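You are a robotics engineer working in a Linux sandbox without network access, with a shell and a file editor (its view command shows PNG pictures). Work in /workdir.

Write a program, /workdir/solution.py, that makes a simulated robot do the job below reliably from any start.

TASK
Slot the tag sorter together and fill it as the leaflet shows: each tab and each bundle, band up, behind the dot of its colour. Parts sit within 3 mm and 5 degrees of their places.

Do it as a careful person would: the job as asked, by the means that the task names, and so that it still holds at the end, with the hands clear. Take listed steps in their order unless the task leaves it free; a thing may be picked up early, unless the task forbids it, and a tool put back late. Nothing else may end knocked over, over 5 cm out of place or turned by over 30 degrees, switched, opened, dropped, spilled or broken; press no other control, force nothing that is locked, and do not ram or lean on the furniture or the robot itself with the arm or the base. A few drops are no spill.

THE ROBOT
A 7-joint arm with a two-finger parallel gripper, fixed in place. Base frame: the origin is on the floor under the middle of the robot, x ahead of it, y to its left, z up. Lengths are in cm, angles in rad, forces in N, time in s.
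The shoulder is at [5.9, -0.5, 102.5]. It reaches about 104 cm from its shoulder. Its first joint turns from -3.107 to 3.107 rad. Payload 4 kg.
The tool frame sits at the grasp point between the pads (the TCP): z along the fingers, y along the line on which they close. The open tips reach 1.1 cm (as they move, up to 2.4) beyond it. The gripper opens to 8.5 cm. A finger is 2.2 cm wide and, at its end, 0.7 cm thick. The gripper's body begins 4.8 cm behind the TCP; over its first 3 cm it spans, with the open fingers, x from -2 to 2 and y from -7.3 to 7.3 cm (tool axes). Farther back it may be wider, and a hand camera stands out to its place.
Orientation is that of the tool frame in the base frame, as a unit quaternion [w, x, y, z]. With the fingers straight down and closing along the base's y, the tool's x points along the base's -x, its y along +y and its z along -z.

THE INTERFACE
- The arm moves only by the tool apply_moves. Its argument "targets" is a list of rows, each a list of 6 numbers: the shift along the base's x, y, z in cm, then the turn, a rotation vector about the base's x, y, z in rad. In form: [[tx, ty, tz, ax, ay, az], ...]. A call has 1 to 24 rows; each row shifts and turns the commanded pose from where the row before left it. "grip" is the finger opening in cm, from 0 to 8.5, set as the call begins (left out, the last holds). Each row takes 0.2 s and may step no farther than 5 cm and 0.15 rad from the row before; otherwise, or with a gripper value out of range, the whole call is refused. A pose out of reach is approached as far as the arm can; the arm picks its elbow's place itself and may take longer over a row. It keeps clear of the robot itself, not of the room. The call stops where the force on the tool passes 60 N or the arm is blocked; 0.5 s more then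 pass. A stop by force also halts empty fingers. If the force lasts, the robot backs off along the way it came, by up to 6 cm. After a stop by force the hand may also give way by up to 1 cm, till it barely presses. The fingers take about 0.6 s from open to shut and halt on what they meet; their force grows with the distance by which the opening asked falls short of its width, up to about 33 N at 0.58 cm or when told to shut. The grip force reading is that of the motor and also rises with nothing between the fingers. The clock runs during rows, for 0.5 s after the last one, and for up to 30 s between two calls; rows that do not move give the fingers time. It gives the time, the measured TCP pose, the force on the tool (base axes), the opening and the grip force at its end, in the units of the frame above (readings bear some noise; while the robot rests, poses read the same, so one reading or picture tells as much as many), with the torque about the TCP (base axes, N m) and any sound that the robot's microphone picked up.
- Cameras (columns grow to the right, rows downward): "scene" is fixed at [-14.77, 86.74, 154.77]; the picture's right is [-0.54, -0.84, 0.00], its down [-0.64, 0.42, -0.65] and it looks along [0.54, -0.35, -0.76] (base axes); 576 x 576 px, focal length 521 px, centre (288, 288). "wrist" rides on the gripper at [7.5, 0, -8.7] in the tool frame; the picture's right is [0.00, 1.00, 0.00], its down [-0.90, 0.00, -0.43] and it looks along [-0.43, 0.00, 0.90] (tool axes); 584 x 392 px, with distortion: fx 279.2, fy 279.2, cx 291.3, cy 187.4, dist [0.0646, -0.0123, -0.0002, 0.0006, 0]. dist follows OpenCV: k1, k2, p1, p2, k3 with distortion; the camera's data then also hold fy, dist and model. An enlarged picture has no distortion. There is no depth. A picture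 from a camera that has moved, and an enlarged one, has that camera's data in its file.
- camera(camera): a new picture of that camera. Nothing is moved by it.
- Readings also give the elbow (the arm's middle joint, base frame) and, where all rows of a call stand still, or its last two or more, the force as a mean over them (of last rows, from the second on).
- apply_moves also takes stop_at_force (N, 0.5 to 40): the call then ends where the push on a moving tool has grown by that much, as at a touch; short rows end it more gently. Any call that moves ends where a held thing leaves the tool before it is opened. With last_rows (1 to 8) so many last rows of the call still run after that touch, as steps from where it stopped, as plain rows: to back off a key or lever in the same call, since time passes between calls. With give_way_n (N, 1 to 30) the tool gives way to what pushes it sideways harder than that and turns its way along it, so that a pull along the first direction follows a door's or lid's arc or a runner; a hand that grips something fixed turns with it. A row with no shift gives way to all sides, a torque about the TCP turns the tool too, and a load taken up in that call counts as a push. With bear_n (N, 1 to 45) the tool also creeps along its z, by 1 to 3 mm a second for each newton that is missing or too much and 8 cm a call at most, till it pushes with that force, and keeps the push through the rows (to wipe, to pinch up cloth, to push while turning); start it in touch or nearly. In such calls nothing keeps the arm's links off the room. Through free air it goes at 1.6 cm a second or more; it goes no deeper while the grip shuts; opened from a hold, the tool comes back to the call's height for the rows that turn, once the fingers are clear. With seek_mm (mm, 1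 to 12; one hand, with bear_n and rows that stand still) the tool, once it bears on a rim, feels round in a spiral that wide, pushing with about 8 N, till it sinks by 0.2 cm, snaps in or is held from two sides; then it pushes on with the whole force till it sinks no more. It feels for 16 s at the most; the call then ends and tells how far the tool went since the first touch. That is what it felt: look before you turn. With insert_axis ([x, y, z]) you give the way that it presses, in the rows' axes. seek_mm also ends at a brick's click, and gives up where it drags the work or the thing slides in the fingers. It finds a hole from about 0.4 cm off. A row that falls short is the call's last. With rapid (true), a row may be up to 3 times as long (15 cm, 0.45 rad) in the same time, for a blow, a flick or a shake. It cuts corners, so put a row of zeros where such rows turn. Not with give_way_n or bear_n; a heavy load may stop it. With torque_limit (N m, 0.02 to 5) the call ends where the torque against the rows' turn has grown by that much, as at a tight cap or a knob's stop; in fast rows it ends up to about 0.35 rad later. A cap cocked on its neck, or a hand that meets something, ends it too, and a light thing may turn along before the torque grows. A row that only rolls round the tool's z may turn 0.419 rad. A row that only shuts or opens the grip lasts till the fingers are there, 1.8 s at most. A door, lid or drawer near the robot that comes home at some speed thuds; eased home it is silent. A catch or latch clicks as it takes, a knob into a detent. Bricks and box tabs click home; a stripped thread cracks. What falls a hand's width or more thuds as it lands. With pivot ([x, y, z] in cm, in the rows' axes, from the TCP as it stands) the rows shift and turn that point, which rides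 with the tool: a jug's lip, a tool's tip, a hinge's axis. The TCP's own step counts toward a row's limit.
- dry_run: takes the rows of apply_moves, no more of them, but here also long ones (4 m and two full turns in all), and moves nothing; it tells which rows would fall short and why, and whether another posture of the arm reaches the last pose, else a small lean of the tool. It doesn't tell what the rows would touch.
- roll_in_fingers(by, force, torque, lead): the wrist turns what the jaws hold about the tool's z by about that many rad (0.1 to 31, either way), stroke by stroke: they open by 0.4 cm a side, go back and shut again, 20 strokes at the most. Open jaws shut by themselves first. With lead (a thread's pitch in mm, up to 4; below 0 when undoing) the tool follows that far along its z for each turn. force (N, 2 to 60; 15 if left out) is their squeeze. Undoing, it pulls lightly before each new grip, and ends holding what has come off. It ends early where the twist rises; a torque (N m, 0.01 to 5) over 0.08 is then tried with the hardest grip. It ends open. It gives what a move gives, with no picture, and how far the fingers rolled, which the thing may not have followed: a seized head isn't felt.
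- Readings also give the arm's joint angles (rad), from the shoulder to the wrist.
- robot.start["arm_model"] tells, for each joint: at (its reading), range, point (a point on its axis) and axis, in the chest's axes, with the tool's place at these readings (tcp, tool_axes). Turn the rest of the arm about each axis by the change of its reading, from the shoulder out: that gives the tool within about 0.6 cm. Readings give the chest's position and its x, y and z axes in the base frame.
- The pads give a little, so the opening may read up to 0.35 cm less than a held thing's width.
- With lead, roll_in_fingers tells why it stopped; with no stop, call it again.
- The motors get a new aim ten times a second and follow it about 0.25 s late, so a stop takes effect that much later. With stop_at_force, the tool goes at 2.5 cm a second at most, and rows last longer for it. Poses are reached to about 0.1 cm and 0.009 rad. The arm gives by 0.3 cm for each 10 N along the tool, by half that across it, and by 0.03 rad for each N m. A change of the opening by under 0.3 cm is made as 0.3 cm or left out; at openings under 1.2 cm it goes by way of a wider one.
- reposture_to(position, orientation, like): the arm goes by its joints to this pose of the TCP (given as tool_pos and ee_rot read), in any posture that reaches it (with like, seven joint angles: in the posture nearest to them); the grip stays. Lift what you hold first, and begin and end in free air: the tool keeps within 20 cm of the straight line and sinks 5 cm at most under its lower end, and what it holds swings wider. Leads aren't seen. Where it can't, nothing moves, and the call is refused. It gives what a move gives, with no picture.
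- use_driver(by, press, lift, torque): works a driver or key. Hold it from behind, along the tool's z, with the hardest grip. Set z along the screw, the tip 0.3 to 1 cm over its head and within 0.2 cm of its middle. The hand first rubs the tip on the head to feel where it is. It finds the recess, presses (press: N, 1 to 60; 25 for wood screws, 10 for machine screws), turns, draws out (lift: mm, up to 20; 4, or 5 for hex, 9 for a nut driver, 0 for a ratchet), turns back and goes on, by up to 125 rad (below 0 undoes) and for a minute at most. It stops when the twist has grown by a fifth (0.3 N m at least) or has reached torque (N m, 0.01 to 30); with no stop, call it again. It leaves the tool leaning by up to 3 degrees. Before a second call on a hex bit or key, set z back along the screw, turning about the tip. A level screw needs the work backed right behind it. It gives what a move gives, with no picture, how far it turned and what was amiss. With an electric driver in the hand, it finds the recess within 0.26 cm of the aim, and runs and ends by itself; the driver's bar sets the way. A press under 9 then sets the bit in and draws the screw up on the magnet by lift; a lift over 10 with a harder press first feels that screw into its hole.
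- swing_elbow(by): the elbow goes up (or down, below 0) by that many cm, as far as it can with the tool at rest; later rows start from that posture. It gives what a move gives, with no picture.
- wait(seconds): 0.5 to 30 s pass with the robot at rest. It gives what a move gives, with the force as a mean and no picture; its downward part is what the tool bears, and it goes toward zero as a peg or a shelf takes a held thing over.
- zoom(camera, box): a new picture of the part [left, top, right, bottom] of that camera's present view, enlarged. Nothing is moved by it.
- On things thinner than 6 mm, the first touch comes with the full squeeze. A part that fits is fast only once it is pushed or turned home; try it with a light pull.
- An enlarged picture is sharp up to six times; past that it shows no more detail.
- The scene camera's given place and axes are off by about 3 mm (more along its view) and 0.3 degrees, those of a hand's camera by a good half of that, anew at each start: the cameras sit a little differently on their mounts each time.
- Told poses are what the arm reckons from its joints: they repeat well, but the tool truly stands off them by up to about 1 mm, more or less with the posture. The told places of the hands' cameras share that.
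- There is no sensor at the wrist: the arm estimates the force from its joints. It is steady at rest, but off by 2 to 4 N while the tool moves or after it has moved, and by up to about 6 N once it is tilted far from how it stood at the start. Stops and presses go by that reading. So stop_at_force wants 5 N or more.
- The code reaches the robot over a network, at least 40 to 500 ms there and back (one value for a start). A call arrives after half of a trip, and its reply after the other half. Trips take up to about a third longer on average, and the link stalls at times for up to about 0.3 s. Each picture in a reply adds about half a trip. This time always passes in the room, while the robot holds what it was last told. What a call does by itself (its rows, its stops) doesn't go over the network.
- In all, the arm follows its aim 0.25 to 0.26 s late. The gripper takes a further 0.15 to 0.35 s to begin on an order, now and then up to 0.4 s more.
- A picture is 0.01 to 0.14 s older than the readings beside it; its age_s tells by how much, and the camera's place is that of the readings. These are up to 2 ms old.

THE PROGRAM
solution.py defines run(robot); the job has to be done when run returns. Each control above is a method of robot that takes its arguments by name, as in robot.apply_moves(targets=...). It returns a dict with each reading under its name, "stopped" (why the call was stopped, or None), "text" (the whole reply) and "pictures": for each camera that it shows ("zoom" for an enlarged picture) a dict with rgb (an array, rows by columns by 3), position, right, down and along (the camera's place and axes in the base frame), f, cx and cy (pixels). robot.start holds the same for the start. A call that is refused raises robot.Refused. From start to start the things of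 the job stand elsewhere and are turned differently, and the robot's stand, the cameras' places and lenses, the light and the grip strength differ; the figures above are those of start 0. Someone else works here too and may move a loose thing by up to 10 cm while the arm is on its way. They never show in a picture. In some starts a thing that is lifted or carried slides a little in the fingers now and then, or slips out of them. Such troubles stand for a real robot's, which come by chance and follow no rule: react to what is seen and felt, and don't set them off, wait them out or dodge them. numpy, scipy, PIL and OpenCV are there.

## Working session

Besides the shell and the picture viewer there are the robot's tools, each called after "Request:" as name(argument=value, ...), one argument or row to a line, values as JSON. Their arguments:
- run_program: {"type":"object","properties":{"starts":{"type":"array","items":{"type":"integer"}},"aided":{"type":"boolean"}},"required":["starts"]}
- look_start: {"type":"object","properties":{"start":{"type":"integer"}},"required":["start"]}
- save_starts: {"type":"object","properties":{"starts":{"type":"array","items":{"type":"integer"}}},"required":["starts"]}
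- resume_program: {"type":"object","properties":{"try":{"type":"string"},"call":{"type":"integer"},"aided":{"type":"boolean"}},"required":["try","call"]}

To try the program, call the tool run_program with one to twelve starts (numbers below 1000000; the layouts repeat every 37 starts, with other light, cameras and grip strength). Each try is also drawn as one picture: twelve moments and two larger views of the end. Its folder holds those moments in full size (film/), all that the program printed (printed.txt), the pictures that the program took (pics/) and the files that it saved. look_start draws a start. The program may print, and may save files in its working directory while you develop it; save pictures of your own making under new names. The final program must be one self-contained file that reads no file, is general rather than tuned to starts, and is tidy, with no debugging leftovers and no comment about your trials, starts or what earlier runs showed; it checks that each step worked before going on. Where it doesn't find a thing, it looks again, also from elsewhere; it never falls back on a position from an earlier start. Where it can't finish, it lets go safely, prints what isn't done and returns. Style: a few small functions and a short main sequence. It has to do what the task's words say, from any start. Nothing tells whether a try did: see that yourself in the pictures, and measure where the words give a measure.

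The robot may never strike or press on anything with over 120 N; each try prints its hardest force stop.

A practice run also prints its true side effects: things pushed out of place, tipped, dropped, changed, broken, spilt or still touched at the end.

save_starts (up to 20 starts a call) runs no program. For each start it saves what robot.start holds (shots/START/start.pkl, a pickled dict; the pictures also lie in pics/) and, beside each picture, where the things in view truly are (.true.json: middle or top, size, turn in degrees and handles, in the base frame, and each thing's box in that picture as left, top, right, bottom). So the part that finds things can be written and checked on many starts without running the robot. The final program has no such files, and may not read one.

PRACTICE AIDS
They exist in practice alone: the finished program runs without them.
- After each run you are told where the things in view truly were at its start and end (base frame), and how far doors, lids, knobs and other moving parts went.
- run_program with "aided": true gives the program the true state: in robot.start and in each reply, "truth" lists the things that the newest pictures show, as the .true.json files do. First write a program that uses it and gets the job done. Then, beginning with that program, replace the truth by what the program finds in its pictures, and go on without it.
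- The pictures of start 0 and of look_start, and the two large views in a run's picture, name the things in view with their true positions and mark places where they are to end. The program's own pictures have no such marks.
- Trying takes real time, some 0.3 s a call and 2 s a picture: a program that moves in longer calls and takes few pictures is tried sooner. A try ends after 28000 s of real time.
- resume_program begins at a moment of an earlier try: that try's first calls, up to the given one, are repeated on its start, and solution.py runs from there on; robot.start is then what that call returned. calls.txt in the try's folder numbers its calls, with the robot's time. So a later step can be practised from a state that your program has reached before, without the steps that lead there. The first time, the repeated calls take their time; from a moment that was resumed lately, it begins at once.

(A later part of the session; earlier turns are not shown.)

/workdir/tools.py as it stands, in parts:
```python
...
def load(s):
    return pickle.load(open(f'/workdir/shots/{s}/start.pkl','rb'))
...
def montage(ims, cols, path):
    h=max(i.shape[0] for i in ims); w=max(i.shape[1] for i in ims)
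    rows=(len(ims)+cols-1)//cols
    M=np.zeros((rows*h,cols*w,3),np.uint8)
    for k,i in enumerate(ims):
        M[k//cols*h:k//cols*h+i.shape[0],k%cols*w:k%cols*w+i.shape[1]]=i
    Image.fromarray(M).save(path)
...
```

```bash
cd /workdir; for d in runs/011*; do echo $d; grep -v "^grip\|^ seat" $d/log.txt | cut -c1-140 | head -14; grep "^ seat" $d/log.txt | awk '{printf $2" "}'; echo; done
```

```text
runs/011_start2
TEXT 21.7 ['out of reach, approached as far as the arm can: row 10 (row 10: joint 4 at its end (1 is at the shoulder); short by 0.6 cm and 0
SLID 193.3 divider [-0.    0.01  3.47] -> [-0.05 -0.04  4.05] -135.0 0 0.4 tool [-3.31 -0.03 87.95]
NOT SEEN purple size tab
resync 318.2 [ 0.49 -0.35  0.08] [-1.22 -0.86 -0.8 ]
MOVED 318.2 long wall [-0.04 -1.84 78.1 ] -> [-3.64 -1.07 80.4 ] -46.0 9 tool [-12.61  -1.8   86.28]
MOVED 318.2 long wall [-0.04  1.97 78.1 ] -> [-3.29  2.68 79.7 ] -46.0 7 tool [-12.61  -1.8   86.28]
MOVED 318.2 divider [16.44  0.07 79.2 ] -> [12.76  0.63 83.4 ] -140.0 9 tool [-12.61  -1.8   86.28]
MOVED 318.2 divider [-3.36  0.07 79.2 ] -> [-6.89  1.06 80.8 ] -140.0 9 tool [-12.61  -1.8   86.28]
MOVED 318.2 divider [ 9.86  0.14 79.2 ] -> [ 6.19  0.84 82.6 ] -140.0 9 tool [-12.61  -1.8   86.28]
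MOVED 318.2 divider [-9.93  0.14 79.2 ] -> [-13.47   1.13  80.1 ] -141.0 9 tool [-12.61  -1.8   86.28]
MOVED 318.2 divider [ 3.29  0.07 79.2 ] -> [-0.32  0.98 81.7 ] -140.0 9 tool [-12.61  -1.8   86.28]
MOVED 318.2 divider [-16.51   0.07  79.2 ] -> [-19.98   1.27  79.5 ] -140.0 7 tool [-12.61  -1.8   86.28]
MOVED 318.2 blue tag bundle [33.84 -3.89 79.1 ] -> [32.42 -3.75 79.1 ] -45.0 0 tool [-12.61  -1.8   86.28]
MOVED 318.2 yellow size tab [-6.68 -1.84 80.8 ] -> [-11.35  -0.57  82.1 ] -46.0 9 tool [-12.61  -1.8   86.28]
0.29 -0.01 -0.04 -0.00 -0.06 0.69 0.02 -0.01 -0.07 -0.05 1.75 1.21 5.55 6.43 5.98 -0.39 
runs/011_start9
NOT SEEN purple size tab
NOT SEEN purple tag bundle
SLID 409.0 blue tag bundle [-0.02  0.02  4.89] -> [-2.59  0.08  3.47] -46.0 58 1.99 tool [-13.04   0.02  93.98]
MOVED 409.0 green tag bundle [ 6.36 -0.04 80.9 ] -> [ 6.79  0.1  80.9 ] -45.0 0 tool [-13.04   0.02  93.98]
SLID 435.1 yellow tag bundle [0.09 0.01 4.87] -> [-2.46 -0.02  3.49] -45.0 57 1.99 tool [-6.49  0.04 93.99]
resync 436.1 [-0.15  0.08  0.77] [ 0.08 -0.41 -0.18]
0.02 0.25 0.02 0.04 0.08 -0.09 -0.06 1.89 -0.01 0.02 -0.05 0.03 -0.10 0.01 3.19 3.83 
```

```bash
cd /workdir && ls && cat tools.py && cat lib3.py && nproc && free -g
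```

```text
explore.py
lib0.py
lib1.py
lib2.py
lib3.py
pics
runs
shots
show.py
solution.py
start0
tmp
tools.py
import pickle, json, numpy as np, cv2
from PIL import Image
def load(s):
    return pickle.load(open(f'/workdir/shots/{s}/start.pkl','rb'))
def truth(s):
    return json.load(open(f'/workdir/shots/{s}/pics/000_scene.true.json'))['things']
def montage(ims, cols, path):
    h=max(i.shape[0] for i in ims); w=max(i.shape[1] for i in ims)
    rows=(len(ims)+cols-1)//cols
    M=np.zeros((rows*h,cols*w,3),np.uint8)
    for k,i in enumerate(ims):
        M[k//cols*h:k//cols*h+i.shape[0],k%cols*w:k%cols*w+i.shape[1]]=i
    Image.fromarray(M).save(path)
U=np.array([1,-1,0])/2**.5;V=np.array([1,1,0])/2**.5; Z=np.array([0,0,1.])
def pic(path):
    d=json.load(open(path.replace('.png','.json')))
    d={k:(np.array(v) if isinstance(v,list) else v) for k,v in d.items()}
    d['rgb']=np.array(Image.open(path).convert('RGB')); return d
def bp(p,x,y,n,c):
    d=p['along']+p['right']*(x-p['cx'])/p['f']+p['down']*(y-p['cy'])/p['f']
    t=(c-p['position']@n)/(d@n); return p['position']+t*d
import numpy as np, pickle
from scipy.spatial.transform import Rotation as Rot
np.set_printoptions(precision=2,suppress=True)
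UP=np.array([0,0,1.]); SH=np.array([5.9,-.5,102.5]); CAM=np.array([7.5,0,-8.7])
def Rq(q): return Rot.from_quat([q[1],q[2],q[3],q[0]]).as_matrix()
def rv(v): return Rot.from_rotvec(v).as_matrix()
def down(yaw,pitch=0,roll=0):
    x=np.array([np.cos(yaw),np.sin(yaw),0]); z=-UP; y=np.cross(z,x)
    return np.c_[x,y,z]@rv([roll,0,0])@rv([0,pitch,0])
def reach(p,R): return np.linalg.norm(p-30.95*R[:,2]-SH)
LOG=open('log.txt','w')
def log(*a): print(*a,file=LOG,flush=True)
class Arm:
    def __init__(s,robot):
        s.r=robot; s.last=robot.start; s.cp=s.p; s.cR=Rot.from_matrix(np.array(robot.start['arm_model']['tool_axes']).T).as_matrix(); s.hook=None; s.data=[]
    @property
    def p(s): return np.array(s.last['tool_pos'])
    @property
    def R(s): return Rq(s.last['ee_rot'])
    def go(s,p,R=None,step=4.5,**kw):
        R=s.cR if R is None else R
        d=np.array(p)-s.cp; w=Rot.from_matrix(R@s.cR.T).as_rotvec()
        n=max(1,int(np.ceil(max(np.linalg.norm(d)/step,np.linalg.norm(w)/.14))))
        row=list(d/n)+list(w/n); p0=s.cp
        s.cp=np.array(p,float); s.cR=R
        while n>0:
            s.last=s.r.apply_moves(targets=[row]*min(n,24),**kw); n-=24
            t=s.last['text']
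            if "row's line" in t:
                e=d/np.linalg.norm(d); s.cp=p0+e*((s.p-p0)@e); break
            if s.last['stopped'] or 'out of reach' in t:
                s.cp=s.p; s.cR=s.R; break
        if not kw.get('stop_at_force'):
            e=s.p-s.cp; er=Rot.from_matrix(s.R@s.cR.T).as_rotvec()
            if np.linalg.norm(e)>.25 or np.linalg.norm(er)>.015: log('resync',s.last['time_s'],e,er*57.3)
            s.cp=s.cp+e*(1 if np.linalg.norm(e)>.25 else .25)
            s.cR=rv(er*(1 if np.linalg.norm(er)>.015 else .25))@s.cR
        extra=[l for l in t.split('\n') if l.split(':')[0] not in ('time_s','tool_pos','ee_rot','force','moment','grip_width','finger_force','joint angles','elbow','chest position','chest axes') and not l.startswith('joints allow') and 'mean force' not in l and 'as much as was asked' not in l]
        if extra: log('TEXT',s.last['time_s'],extra)
        if s.hook: s.hook()
        return s.last
    def grip(s,g):
        s.last=s.r.apply_moves(targets=[[0]*6],grip=g)
    def shot(s,tag,pts=None,margin=12):
        box=[0,0,584,392]
        if pts is not None:
            d=(np.atleast_2d(pts)-s.p)@s.R-CAM
            z=d@np.array([-.43,0,.903]); uv=np.c_[291.3+279.2*d[:,1]/z,187.4+279.2*(d@np.array([-.903,0,-.43]))/z]
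            lo=np.maximum(uv.min(0)-margin,0); hi=np.minimum(uv.max(0)+margin,[584,392]); c=(lo+hi)/2
            h=np.array([584,392])/2*min(1,max(1/6,*((hi-lo)/[584,392]))); c=np.clip(c,h,np.array([584,392])-h)
            box=[float(x) for x in (*(c-h),*(c+h))]
        r=s.r.zoom(camera='wrist',box=box)
        s.data.append(dict(tag=tag,pic=r['pictures']['zoom'],p=s.p,R=s.R,q=s.last['joint angles'],truth=r.get('truth'),width=s.last['grip_width']))
        return r
    def view(s,target,offset,yaw):
        home=SH-target; home[2]=0; home/=np.linalg.norm(home)
        for pull in range(40):
            eye=target+offset+pull*home
            d=target-eye; d/=np.linalg.norm(d)
            x=np.array([np.cos(yaw),np.sin(yaw),0]); y=np.cross(d,x); y/=np.linalg.norm(y)
            R=np.c_[np.cross(y,d),y,d]@rv([0,np.radians(11),0])
            p=eye-R@CAM
            if reach(p,R)<71.5: break
        s.go(p,R)
2
               total        used        free      shared  buff/cache   available
Mem:               3           0           3           0           0           3
Swap:              0           0           0
```

```bash
cd /workdir && cat explore.py && ls runs runs/011_start2 | head -60 && python3 -c "import cv2,scipy,numpy;print(cv2.__version__,scipy.__version__,numpy.__version__)"
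```

```text
def run(robot):
    try: work(robot)
    finally: pickle.dump(A[0].data,open('data.pkl','wb'))
A=[]
def work(robot):
    a=Arm(robot); A.append(a); rad=np.radians
    t=robot.start['truth']
    U=np.array([1,-1,0])/2**.5;V=np.array([1,1,0])/2**.5; Z=UP; B=np.array([U,V,Z])
    w=np.mean([np.array(t[0]['centre'])-8*V,np.array(t[1]['centre'])-12*V],0); w[2]=0
    def K(u,v,z): return w+u*U+v*V+z*Z
    a.go(a.cp*[1,1,0]+100*Z,grip=2.2)
    dots=np.array([K(u,-3.9,76.4) for u in (-13.2,-6.6,0,6.6,13.2)])
    for yaw,off,idx in ((135,(0,-6,34),range(5)),(135,(0,0,16),[1,2,3]),(45,(0,0,16),range(5)),(-45,(0,0,16),[1,2,3]),(-45,(0,-6,34),range(5)),(45,(0,-12,18),range(5)),(45,(9,0,18),range(5)),(45,(-9,0,18),range(5))):
        a.view(dots[2],np.array(off)@B,rad(yaw)); a.shot('cal',dots[list(idx)],20)
    for u,v in ((-30,-6),(-10,-6),(10,-6),(30,-6),(30,8),(10,8),(-10,8),(-30,8)):
        a.view(K(u,v/2,77),np.array([0,v/2,32])@B,rad(45)); a.shot('survey')
    a.view(K(0,0,77),np.array([0,0,25])@B,rad(135))
    st={'held':None,'prev':None,'rel':None}
    def hook():
        r=a.last; T=r['truth']
        if st['prev'] is not None and [x['name'] for x in T]==[x['name'] for x in st['prev']]:
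            for i,(p,q) in enumerate(zip(st['prev'],T)):
                near=st['held']==q['name'] and i==st['i']
                if near:
                    rel=a.R.T@(q['centre']-a.p)
                    if st['rel'] is not None and (np.linalg.norm(rel-st['rel'])>.25): log('SLID',r['time_s'],q['name'],st['rel'],'->',rel,q['yaw'],q['tilt'],r['grip_width'],'tool',B@(a.p-w))
                    st['rel']=rel
                elif 'centre' in p and 'tilt' in p and (np.linalg.norm(np.array(p['centre'])-q['centre'])>.35 or abs(p['tilt']-q['tilt'])>3):
                    log('MOVED',r['time_s'],q['name'],B@(p['centre']-w),'->',B@(q['centre']-w),q['yaw'],q['tilt'],'tool',B@(a.p-w))
        st['prev']=T
    a.hook=hook
    def corners(c,size,yaw):
        return np.array([c+rv([0,0,yaw])@(np.array(size)/2*[i,j,k]) for i in(-1,1) for j in(-1,1) for k in(-1,1)])
    def move(name,near,size,depth,op,dst,top1,lift,yaw1=135,F=15):
        for attempt in range(3):
            if a.cp[2]<88: a.go(a.cp+Z*2)
            a.view(K(*near,74.6+size[2]),np.array([0,-5 if 'wall' in name else -2,17])@B,rad(135))
            r=a.shot('pre '+name,corners(K(*near,74.6+size[2]/2),np.minimum(size,12)+[2,2,0] if 'tab' not in name else [8,6,3],rad(-45)))
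            st['prev']=None; c=[x for x in r['truth'] if x['name']==name]
            if not c:
                r=robot.zoom(camera='wrist',box=[243,85,341,151]); c=[x for x in r['truth'] if x['name']==name]
            if not c: log('NOT SEEN',name); return
            q=min(c,key=lambda x:np.linalg.norm(x['centre']-K(*near,77)))
            if q['tilt']>5: log('TIPPED',name); return
            y=rad((q['yaw']-20)%180+20); c=np.array(q['centre']); top=c+Z*size[2]/2; end=K(*dst,top1)
            def tcp(P,R): return P-Z*depth-2.4*R[:,2]
            opts=[]
            for roll in range(0,9):
              for sg in (1,-1):
                for pitch in range(-28,29,2):
                    R0=down(y,rad(pitch),rad(roll*sg)); R1=down(rad(yaw1),rad(pitch))
                    lim=73.2 if 'wall' in name else 72.3
                    if max(reach(tcp(top,R0)+Z*3,R0),reach(tcp(end,R1)+Z*lift,R1))<lim: opts.append((roll*100+abs(pitch),pitch,roll*sg,R0,R1))
            _,pitch,roll,R0,R1=min(opts,key=lambda o:o[0])
            g=tcp(top,R0); e=tcp(end,R1)
            a.go(g+Z*(depth+1),R0,grip=op); a.go(g,R0,step=.5,stop_at_force=10)
            f0=np.array(a.last['force']); a.grip(0); log('grip',name,pitch,roll,'dz %.2f'%(a.p-g)[2],B@(a.last['force']-f0),a.last['moment'],a.last['grip_width'],a.last['finger_force'])
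            st['held']=name; st['rel']=None; st['i']=r['truth'].index(q); hook()
            a.go(g+Z*.6,step=.3); 
            
            if a.last['grip_width']>.2: a.go(g+Z*2.5,step=1)
            if a.last['grip_width']>.2: break
            log('SLIPPED OUT',name,B@(a.p-g)); st['held']=None; a.go(a.cp+Z*3,grip=op)
        hi=max(e[2]+lift,g[2]+size[2]+1 if 'wall' not in name else 0)
        up=np.r_[g[:2],hi]
        while reach(up,R0)>72.8: up[:2]+=(SH-up)[:2]*.005
        a.go(up); a.go(np.r_[e[:2],hi],R1); a.go(e+Z*lift,R1)
        if a.last['grip_width']<.2: log('LOST',name); st['held']=None; a.shot('lost'); return
        st['held']=None; st['prev']=None
        a.shot('hover '+name); a.shot('hand '+name,corners(end+Z*(lift-size[2]/2),np.minimum(size,9),rad(yaw1)))
        st['prev']=None; a.hook=None
        a.go(e-Z*.8,R1,step=.4,stop_at_force=F); z1=a.p[2]-e[2]
        if z1>.2: a.go(a.cp-Z*1.2,step=.3,stop_at_force=F+12)
        log(' seat','%.2f'%z1,B@(a.p-e))
        st['held']=None; a.grip(op); a.go(a.cp+Z*3.5); a.hook=hook
        a.view(end,np.array([0,-5,16])@B,rad(yaw1)); a.shot('post '+name,corners(end-Z*2,[14,12,4],rad(-45)))
    order=['blue','yellow','red','green','purple']
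    for j in (0,1): move('long wall',(0,8+4*j),[36,.4,5],2.2,2,(0,-1.9+3.8*j),80.6,1.8)
    k=0
    for u in (-24.75,-33.45):
        for v in (-9.5,-5.1,-.7):
            move('divider',(u,v),[7,.4,5.6],1.8,2,(16.5-6.6*k,0),82,5.4,45); k+=1
    for u,k in ((-13,1),(-6.5,3),(0,4),(6.5,0),(13,2)):
        move(order[k]+' size tab',(u,-9.5),[3,.84,3.2],1.2,2.2,(-13.2+6.6*k,-1.9),82.4,2.6)
    for src,k in (((25.2,-9.5),4),((25.2,-3.9),3),((33.85,-9.5),2),((33.85,-3.9),0),((33.85,1.75),1)):
        move(order[k]+' tag bundle',src,[5.5,2,9],2,3.4,(-13.2+6.6*k,0),85.4,7,F=8)
    a.hook=None
    for u in (-8,8):
        a.view(K(u,0,80),np.array([0,-10,22])@B,rad(45)); a.shot('final')
    a.view(K(0,-30,80),np.array([0,0,25])@B,rad(45)); robot.zoom(camera='wrist',box=[250,150,350,217])
runs:
002_start1
004_start4
005_start0
006_start0
007_start0
008_start3
009_start0
009_start1
009_start2
009_start5
009_start6
009_start7
009_start8
009_start9
010_start2
010_start9
011_start2
011_start9

runs/011_start2:
calls.txt
data.pkl
film
film.png
log.txt
pics
printed.txt
solution.py
4.12.0 1.16.1 2.3.5
```

View /workdir/start0/pics/000_scene.png

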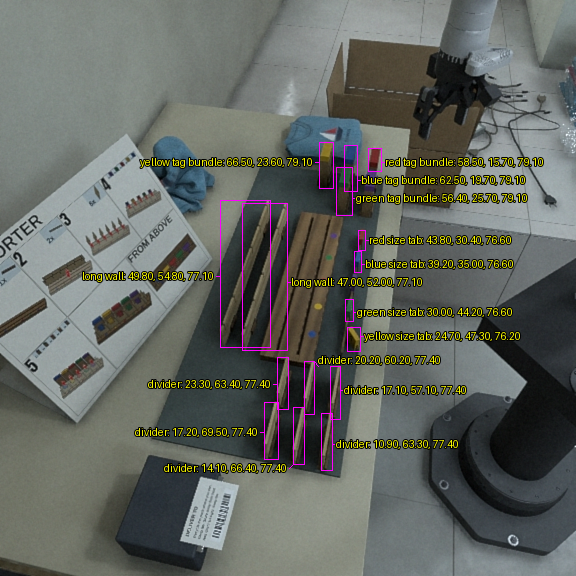

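```bash
cd /workdir && cat > tmp/v.py <<'E'
import sys,pickle,numpy as np
sys.path.insert(0,'/workdir')
from tools import *
D=pickle.load(open(sys.argv[1]+'/data.pkl','rb'))
idx=eval(sys.argv[2]); 
print([(i,D[i]['tag']) for i in idx])
montage([D[i]['pic']['rgb'] for i in idx],int(sys.argv[3]) if len(sys.argv)>3 else 3,'/workdir/tmp/m1.png')
E
python3 tmp/v.py runs/011_start9 "range(0,9)"; python3 -c "
import pickle
D=pickle.load(open('runs/011_start9/data.pkl','rb'));print([(i,d['tag'][:12]) for i,d in enumerate(D)]); print({k:v for k,v in D[0]['pic'].items() if k!='rgb'})"
```

```text
[(0, 'cal'), (1, 'cal'), (2, 'cal'), (3, 'cal'), (4, 'cal'), (5, 'cal'), (6, 'cal'), (7, 'cal'), (8, 'survey')]
[(0, 'cal'), (1, 'cal'), (2, 'cal'), (3, 'cal'), (4, 'cal'), (5, 'cal'), (6, 'cal'), (7, 'cal'), (8, 'survey'), (9, 'survey'), (10, 'survey'), (11, 'survey'), (12, 'survey'), (13, 'survey'), (14, 'survey'), (15, 'survey'), (16, 'pre long wal'), (17, 'hover long w'), (18, 'hand long wa'), (19, 'post long wa'), (20, 'pre long wal'), (21, 'hover long w'), (22, 'hand long wa'), (23, 'post long wa'), (24, 'pre divider'), (25, 'hover divide'), (26, 'hand divider'), (27, 'post divider'), (28, 'pre divider'), (29, 'hover divide'), (30, 'hand divider'), (31, 'post divider'), (32, 'pre divider'), (33, 'hover divide'), (34, 'hand divider'), (35, 'post divider'), (36, 'pre divider'), (37, 'hover divide'), (38, 'hand divider'), (39, 'post divider'), (40, 'pre divider'), (41, 'hover divide'), (42, 'hand divider'), (43, 'post divider'), (44, 'pre divider'), (45, 'hover divide'), (46, 'hand divider'), (47, 'post divider'), (48, 'pre yellow s'), (49, 'hover yellow'), (50, 'hand yellow '), (51, 'post yellow '), (52, 'pre green si'), (53, 'hover green '), (54, 'hand green s'), (55, 'post green s'),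 (56, 'pre purple s'), (57, 'pre blue siz'), (58, 'hover blue s'), (59, 'hand blue si'), (60, 'post blue si'), (61, 'pre red size'), (62, 'hover red si'), (63, 'hand red siz'), (64, 'post red siz'), (65, 'pre purple t'), (66, 'pre green ta'), (67, 'hover green '), (68, 'hand green t'), (69, 'post green t'), (70, 'pre red tag '), (71, 'hover red ta'), (72, 'hand red tag'), (73, 'post red tag'), (74, 'pre blue tag'), (75, 'hover blue t'), (76, 'hand blue ta'), (77, 'post blue ta'), (78, 'pre yellow t'), (79, 'hover yellow'), (80, 'hand yellow '), (81, 'post yellow '), (82, 'final'), (83, 'final')]
{'position': array([ 34.56,  46.47, 110.63]), 'right': array([0.6984, 0.6952, 0.1696]), 'down': array([ 0.6533, -0.7162,  0.2455]), 'along': array([ 0.2921, -0.0607, -0.9544]), 'f': 466.1, 'cx': 291.0, 'cy': 304.8, 'age_s': 0.099}
```

View /workdir/tmp/m1.png

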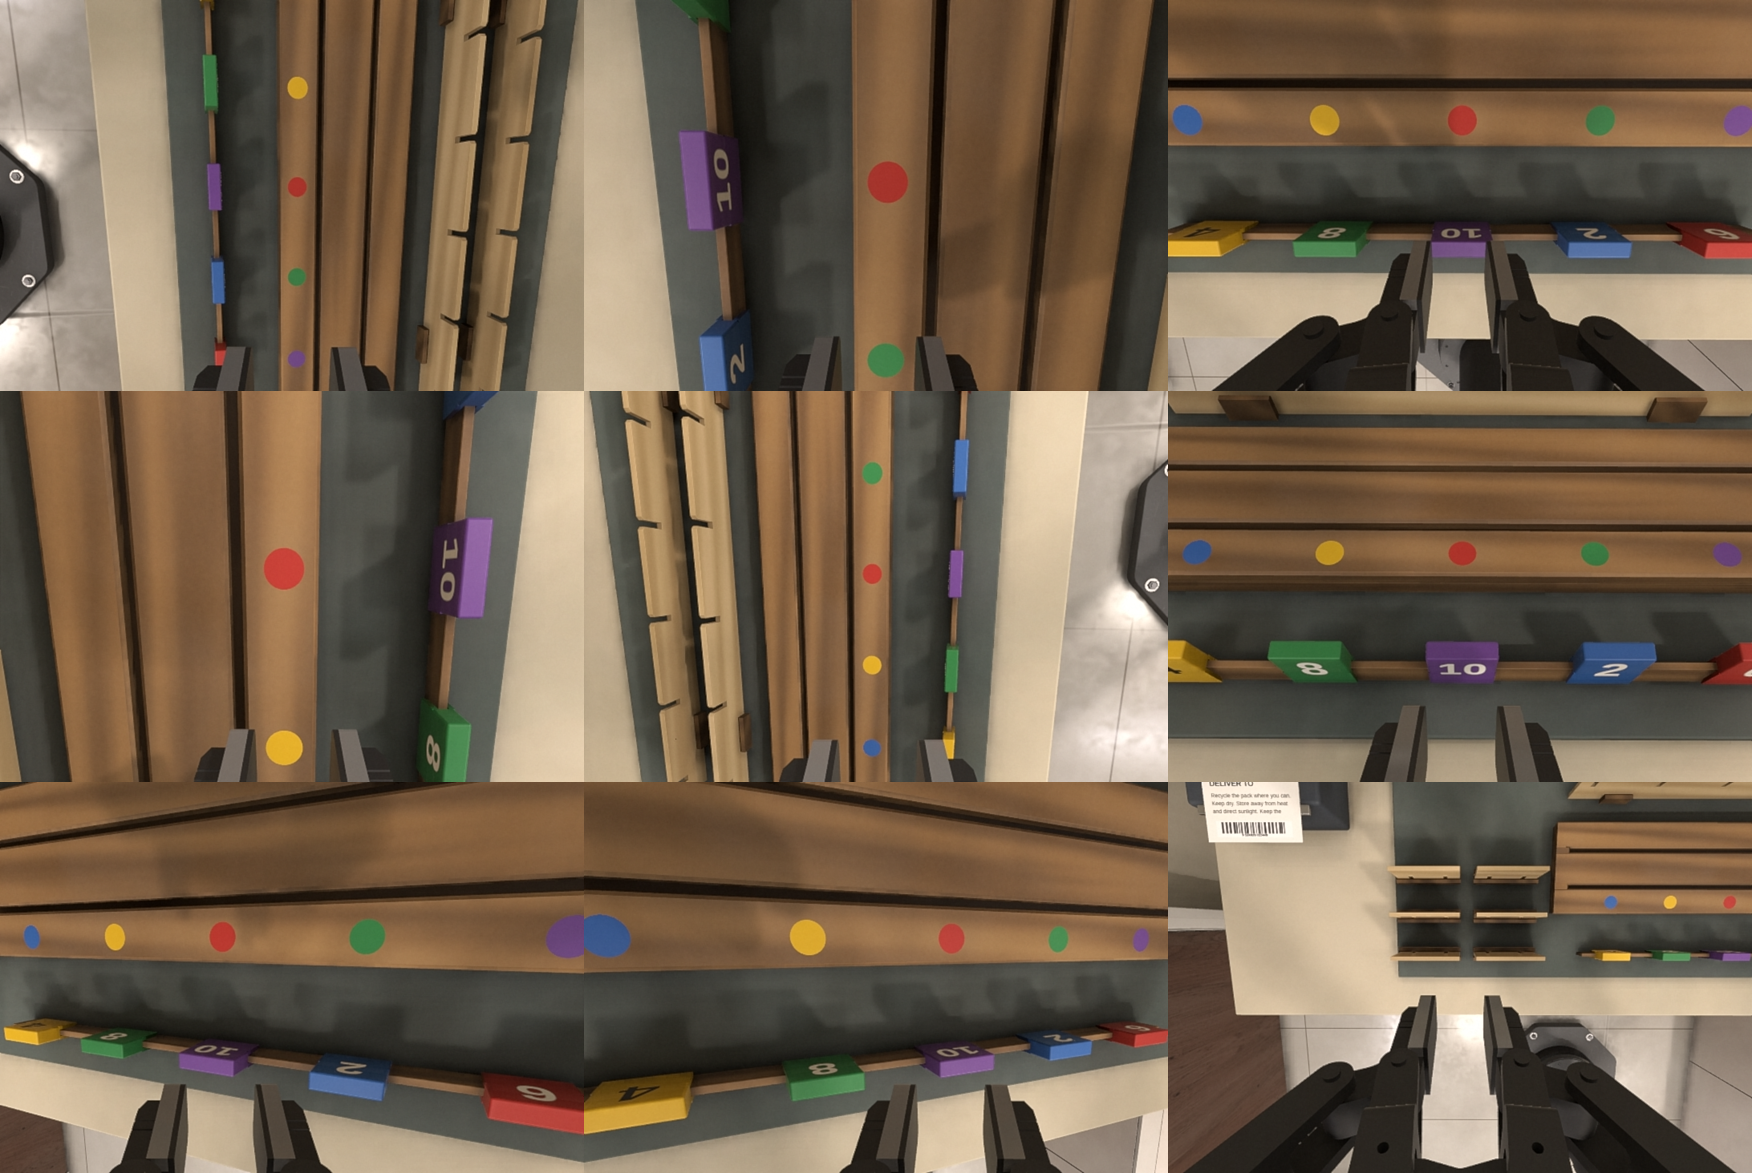

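```bash
cd /workdir && python3 tmp/v.py runs/011_start9 "[9,10,11,12,14,16,17,18,19]"
```

```text
[(9, 'survey'), (10, 'survey'), (11, 'survey'), (12, 'survey'), (14, 'survey'), (16, 'pre long wall'), (17, 'hover long wall'), (18, 'hand long wall'), (19, 'post long wall')]
```

View /workdir/tmp/m1.png

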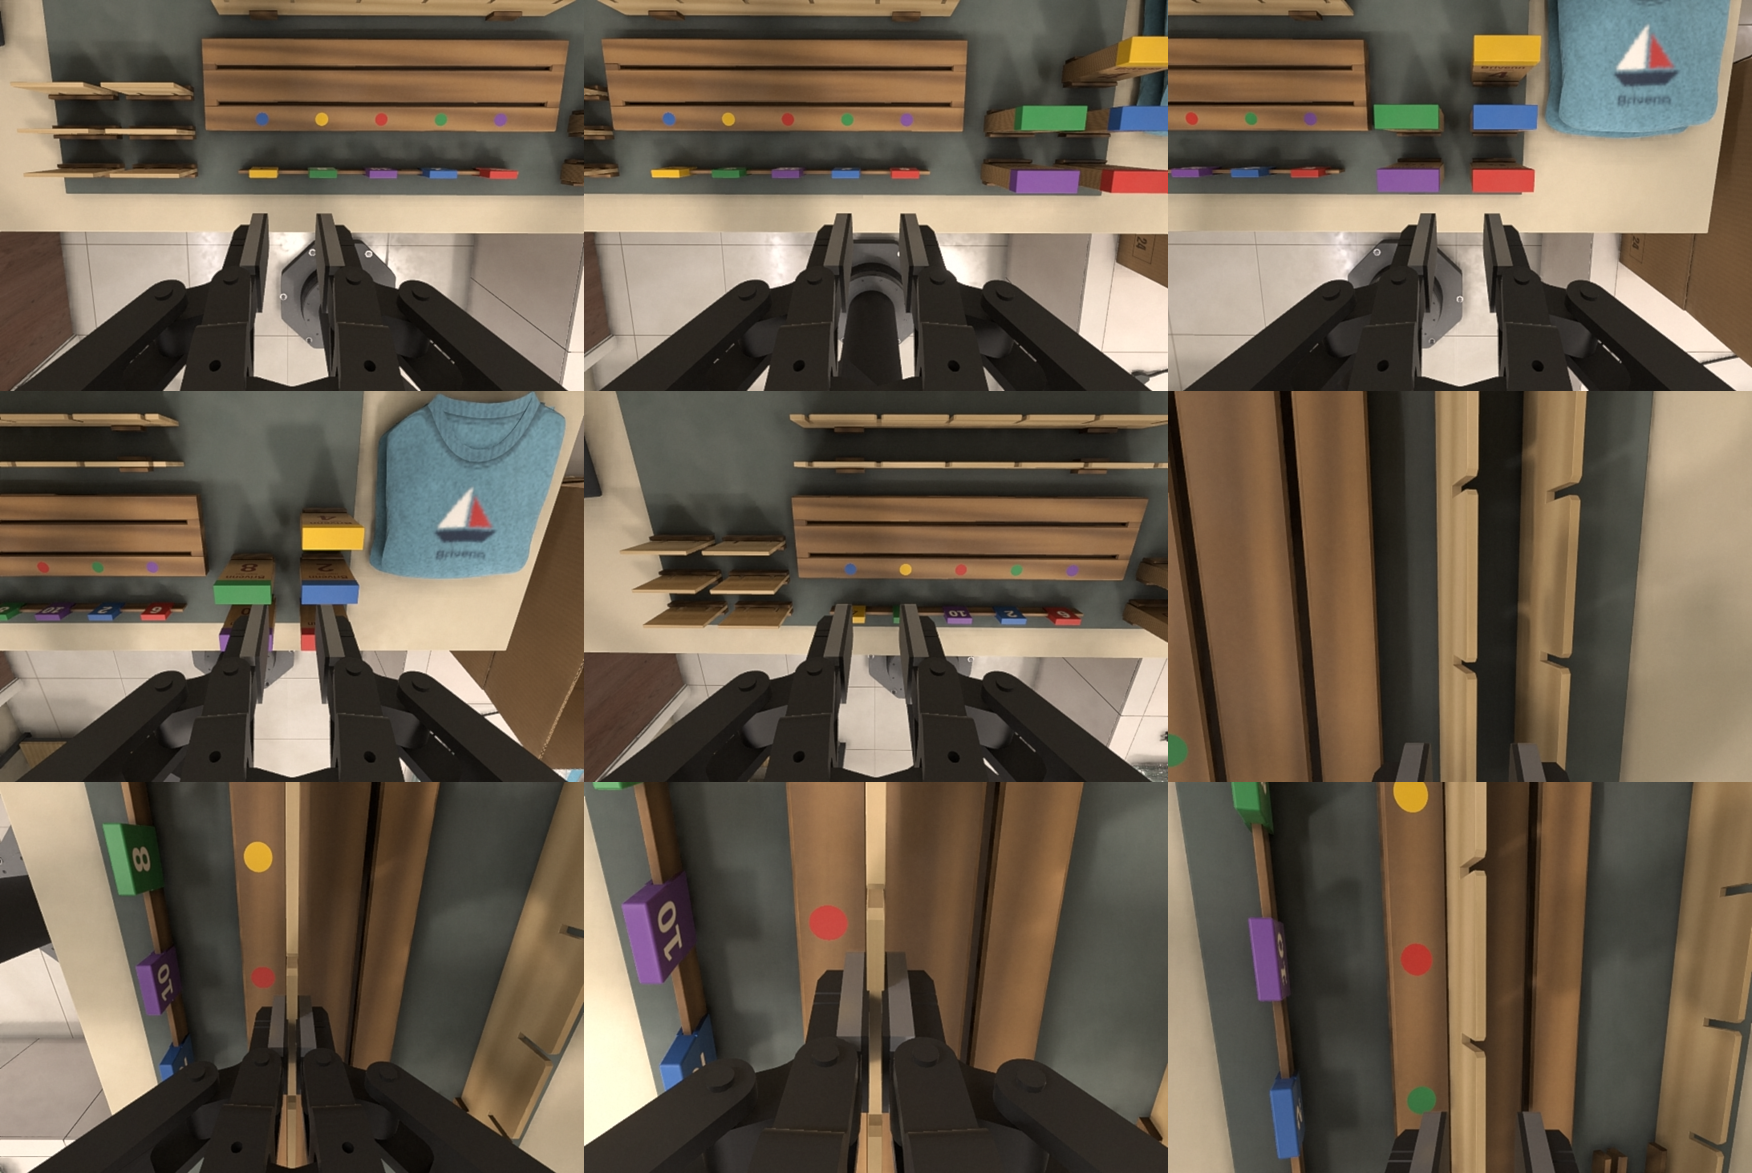

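```bash
cd /workdir && python3 tmp/v.py runs/011_start9 "[24,25,26,27,36,38,48,50,51,66,68,69]"
```

```text
[(24, 'pre divider'), (25, 'hover divider'), (26, 'hand divider'), (27, 'post divider'), (36, 'pre divider'), (38, 'hand divider'), (48, 'pre yellow size tab'), (50, 'hand yellow size tab'), (51, 'post yellow size tab'), (66, 'pre green tag bundle'), (68, 'hand green tag bundle'), (69, 'post green tag bundle')]
```

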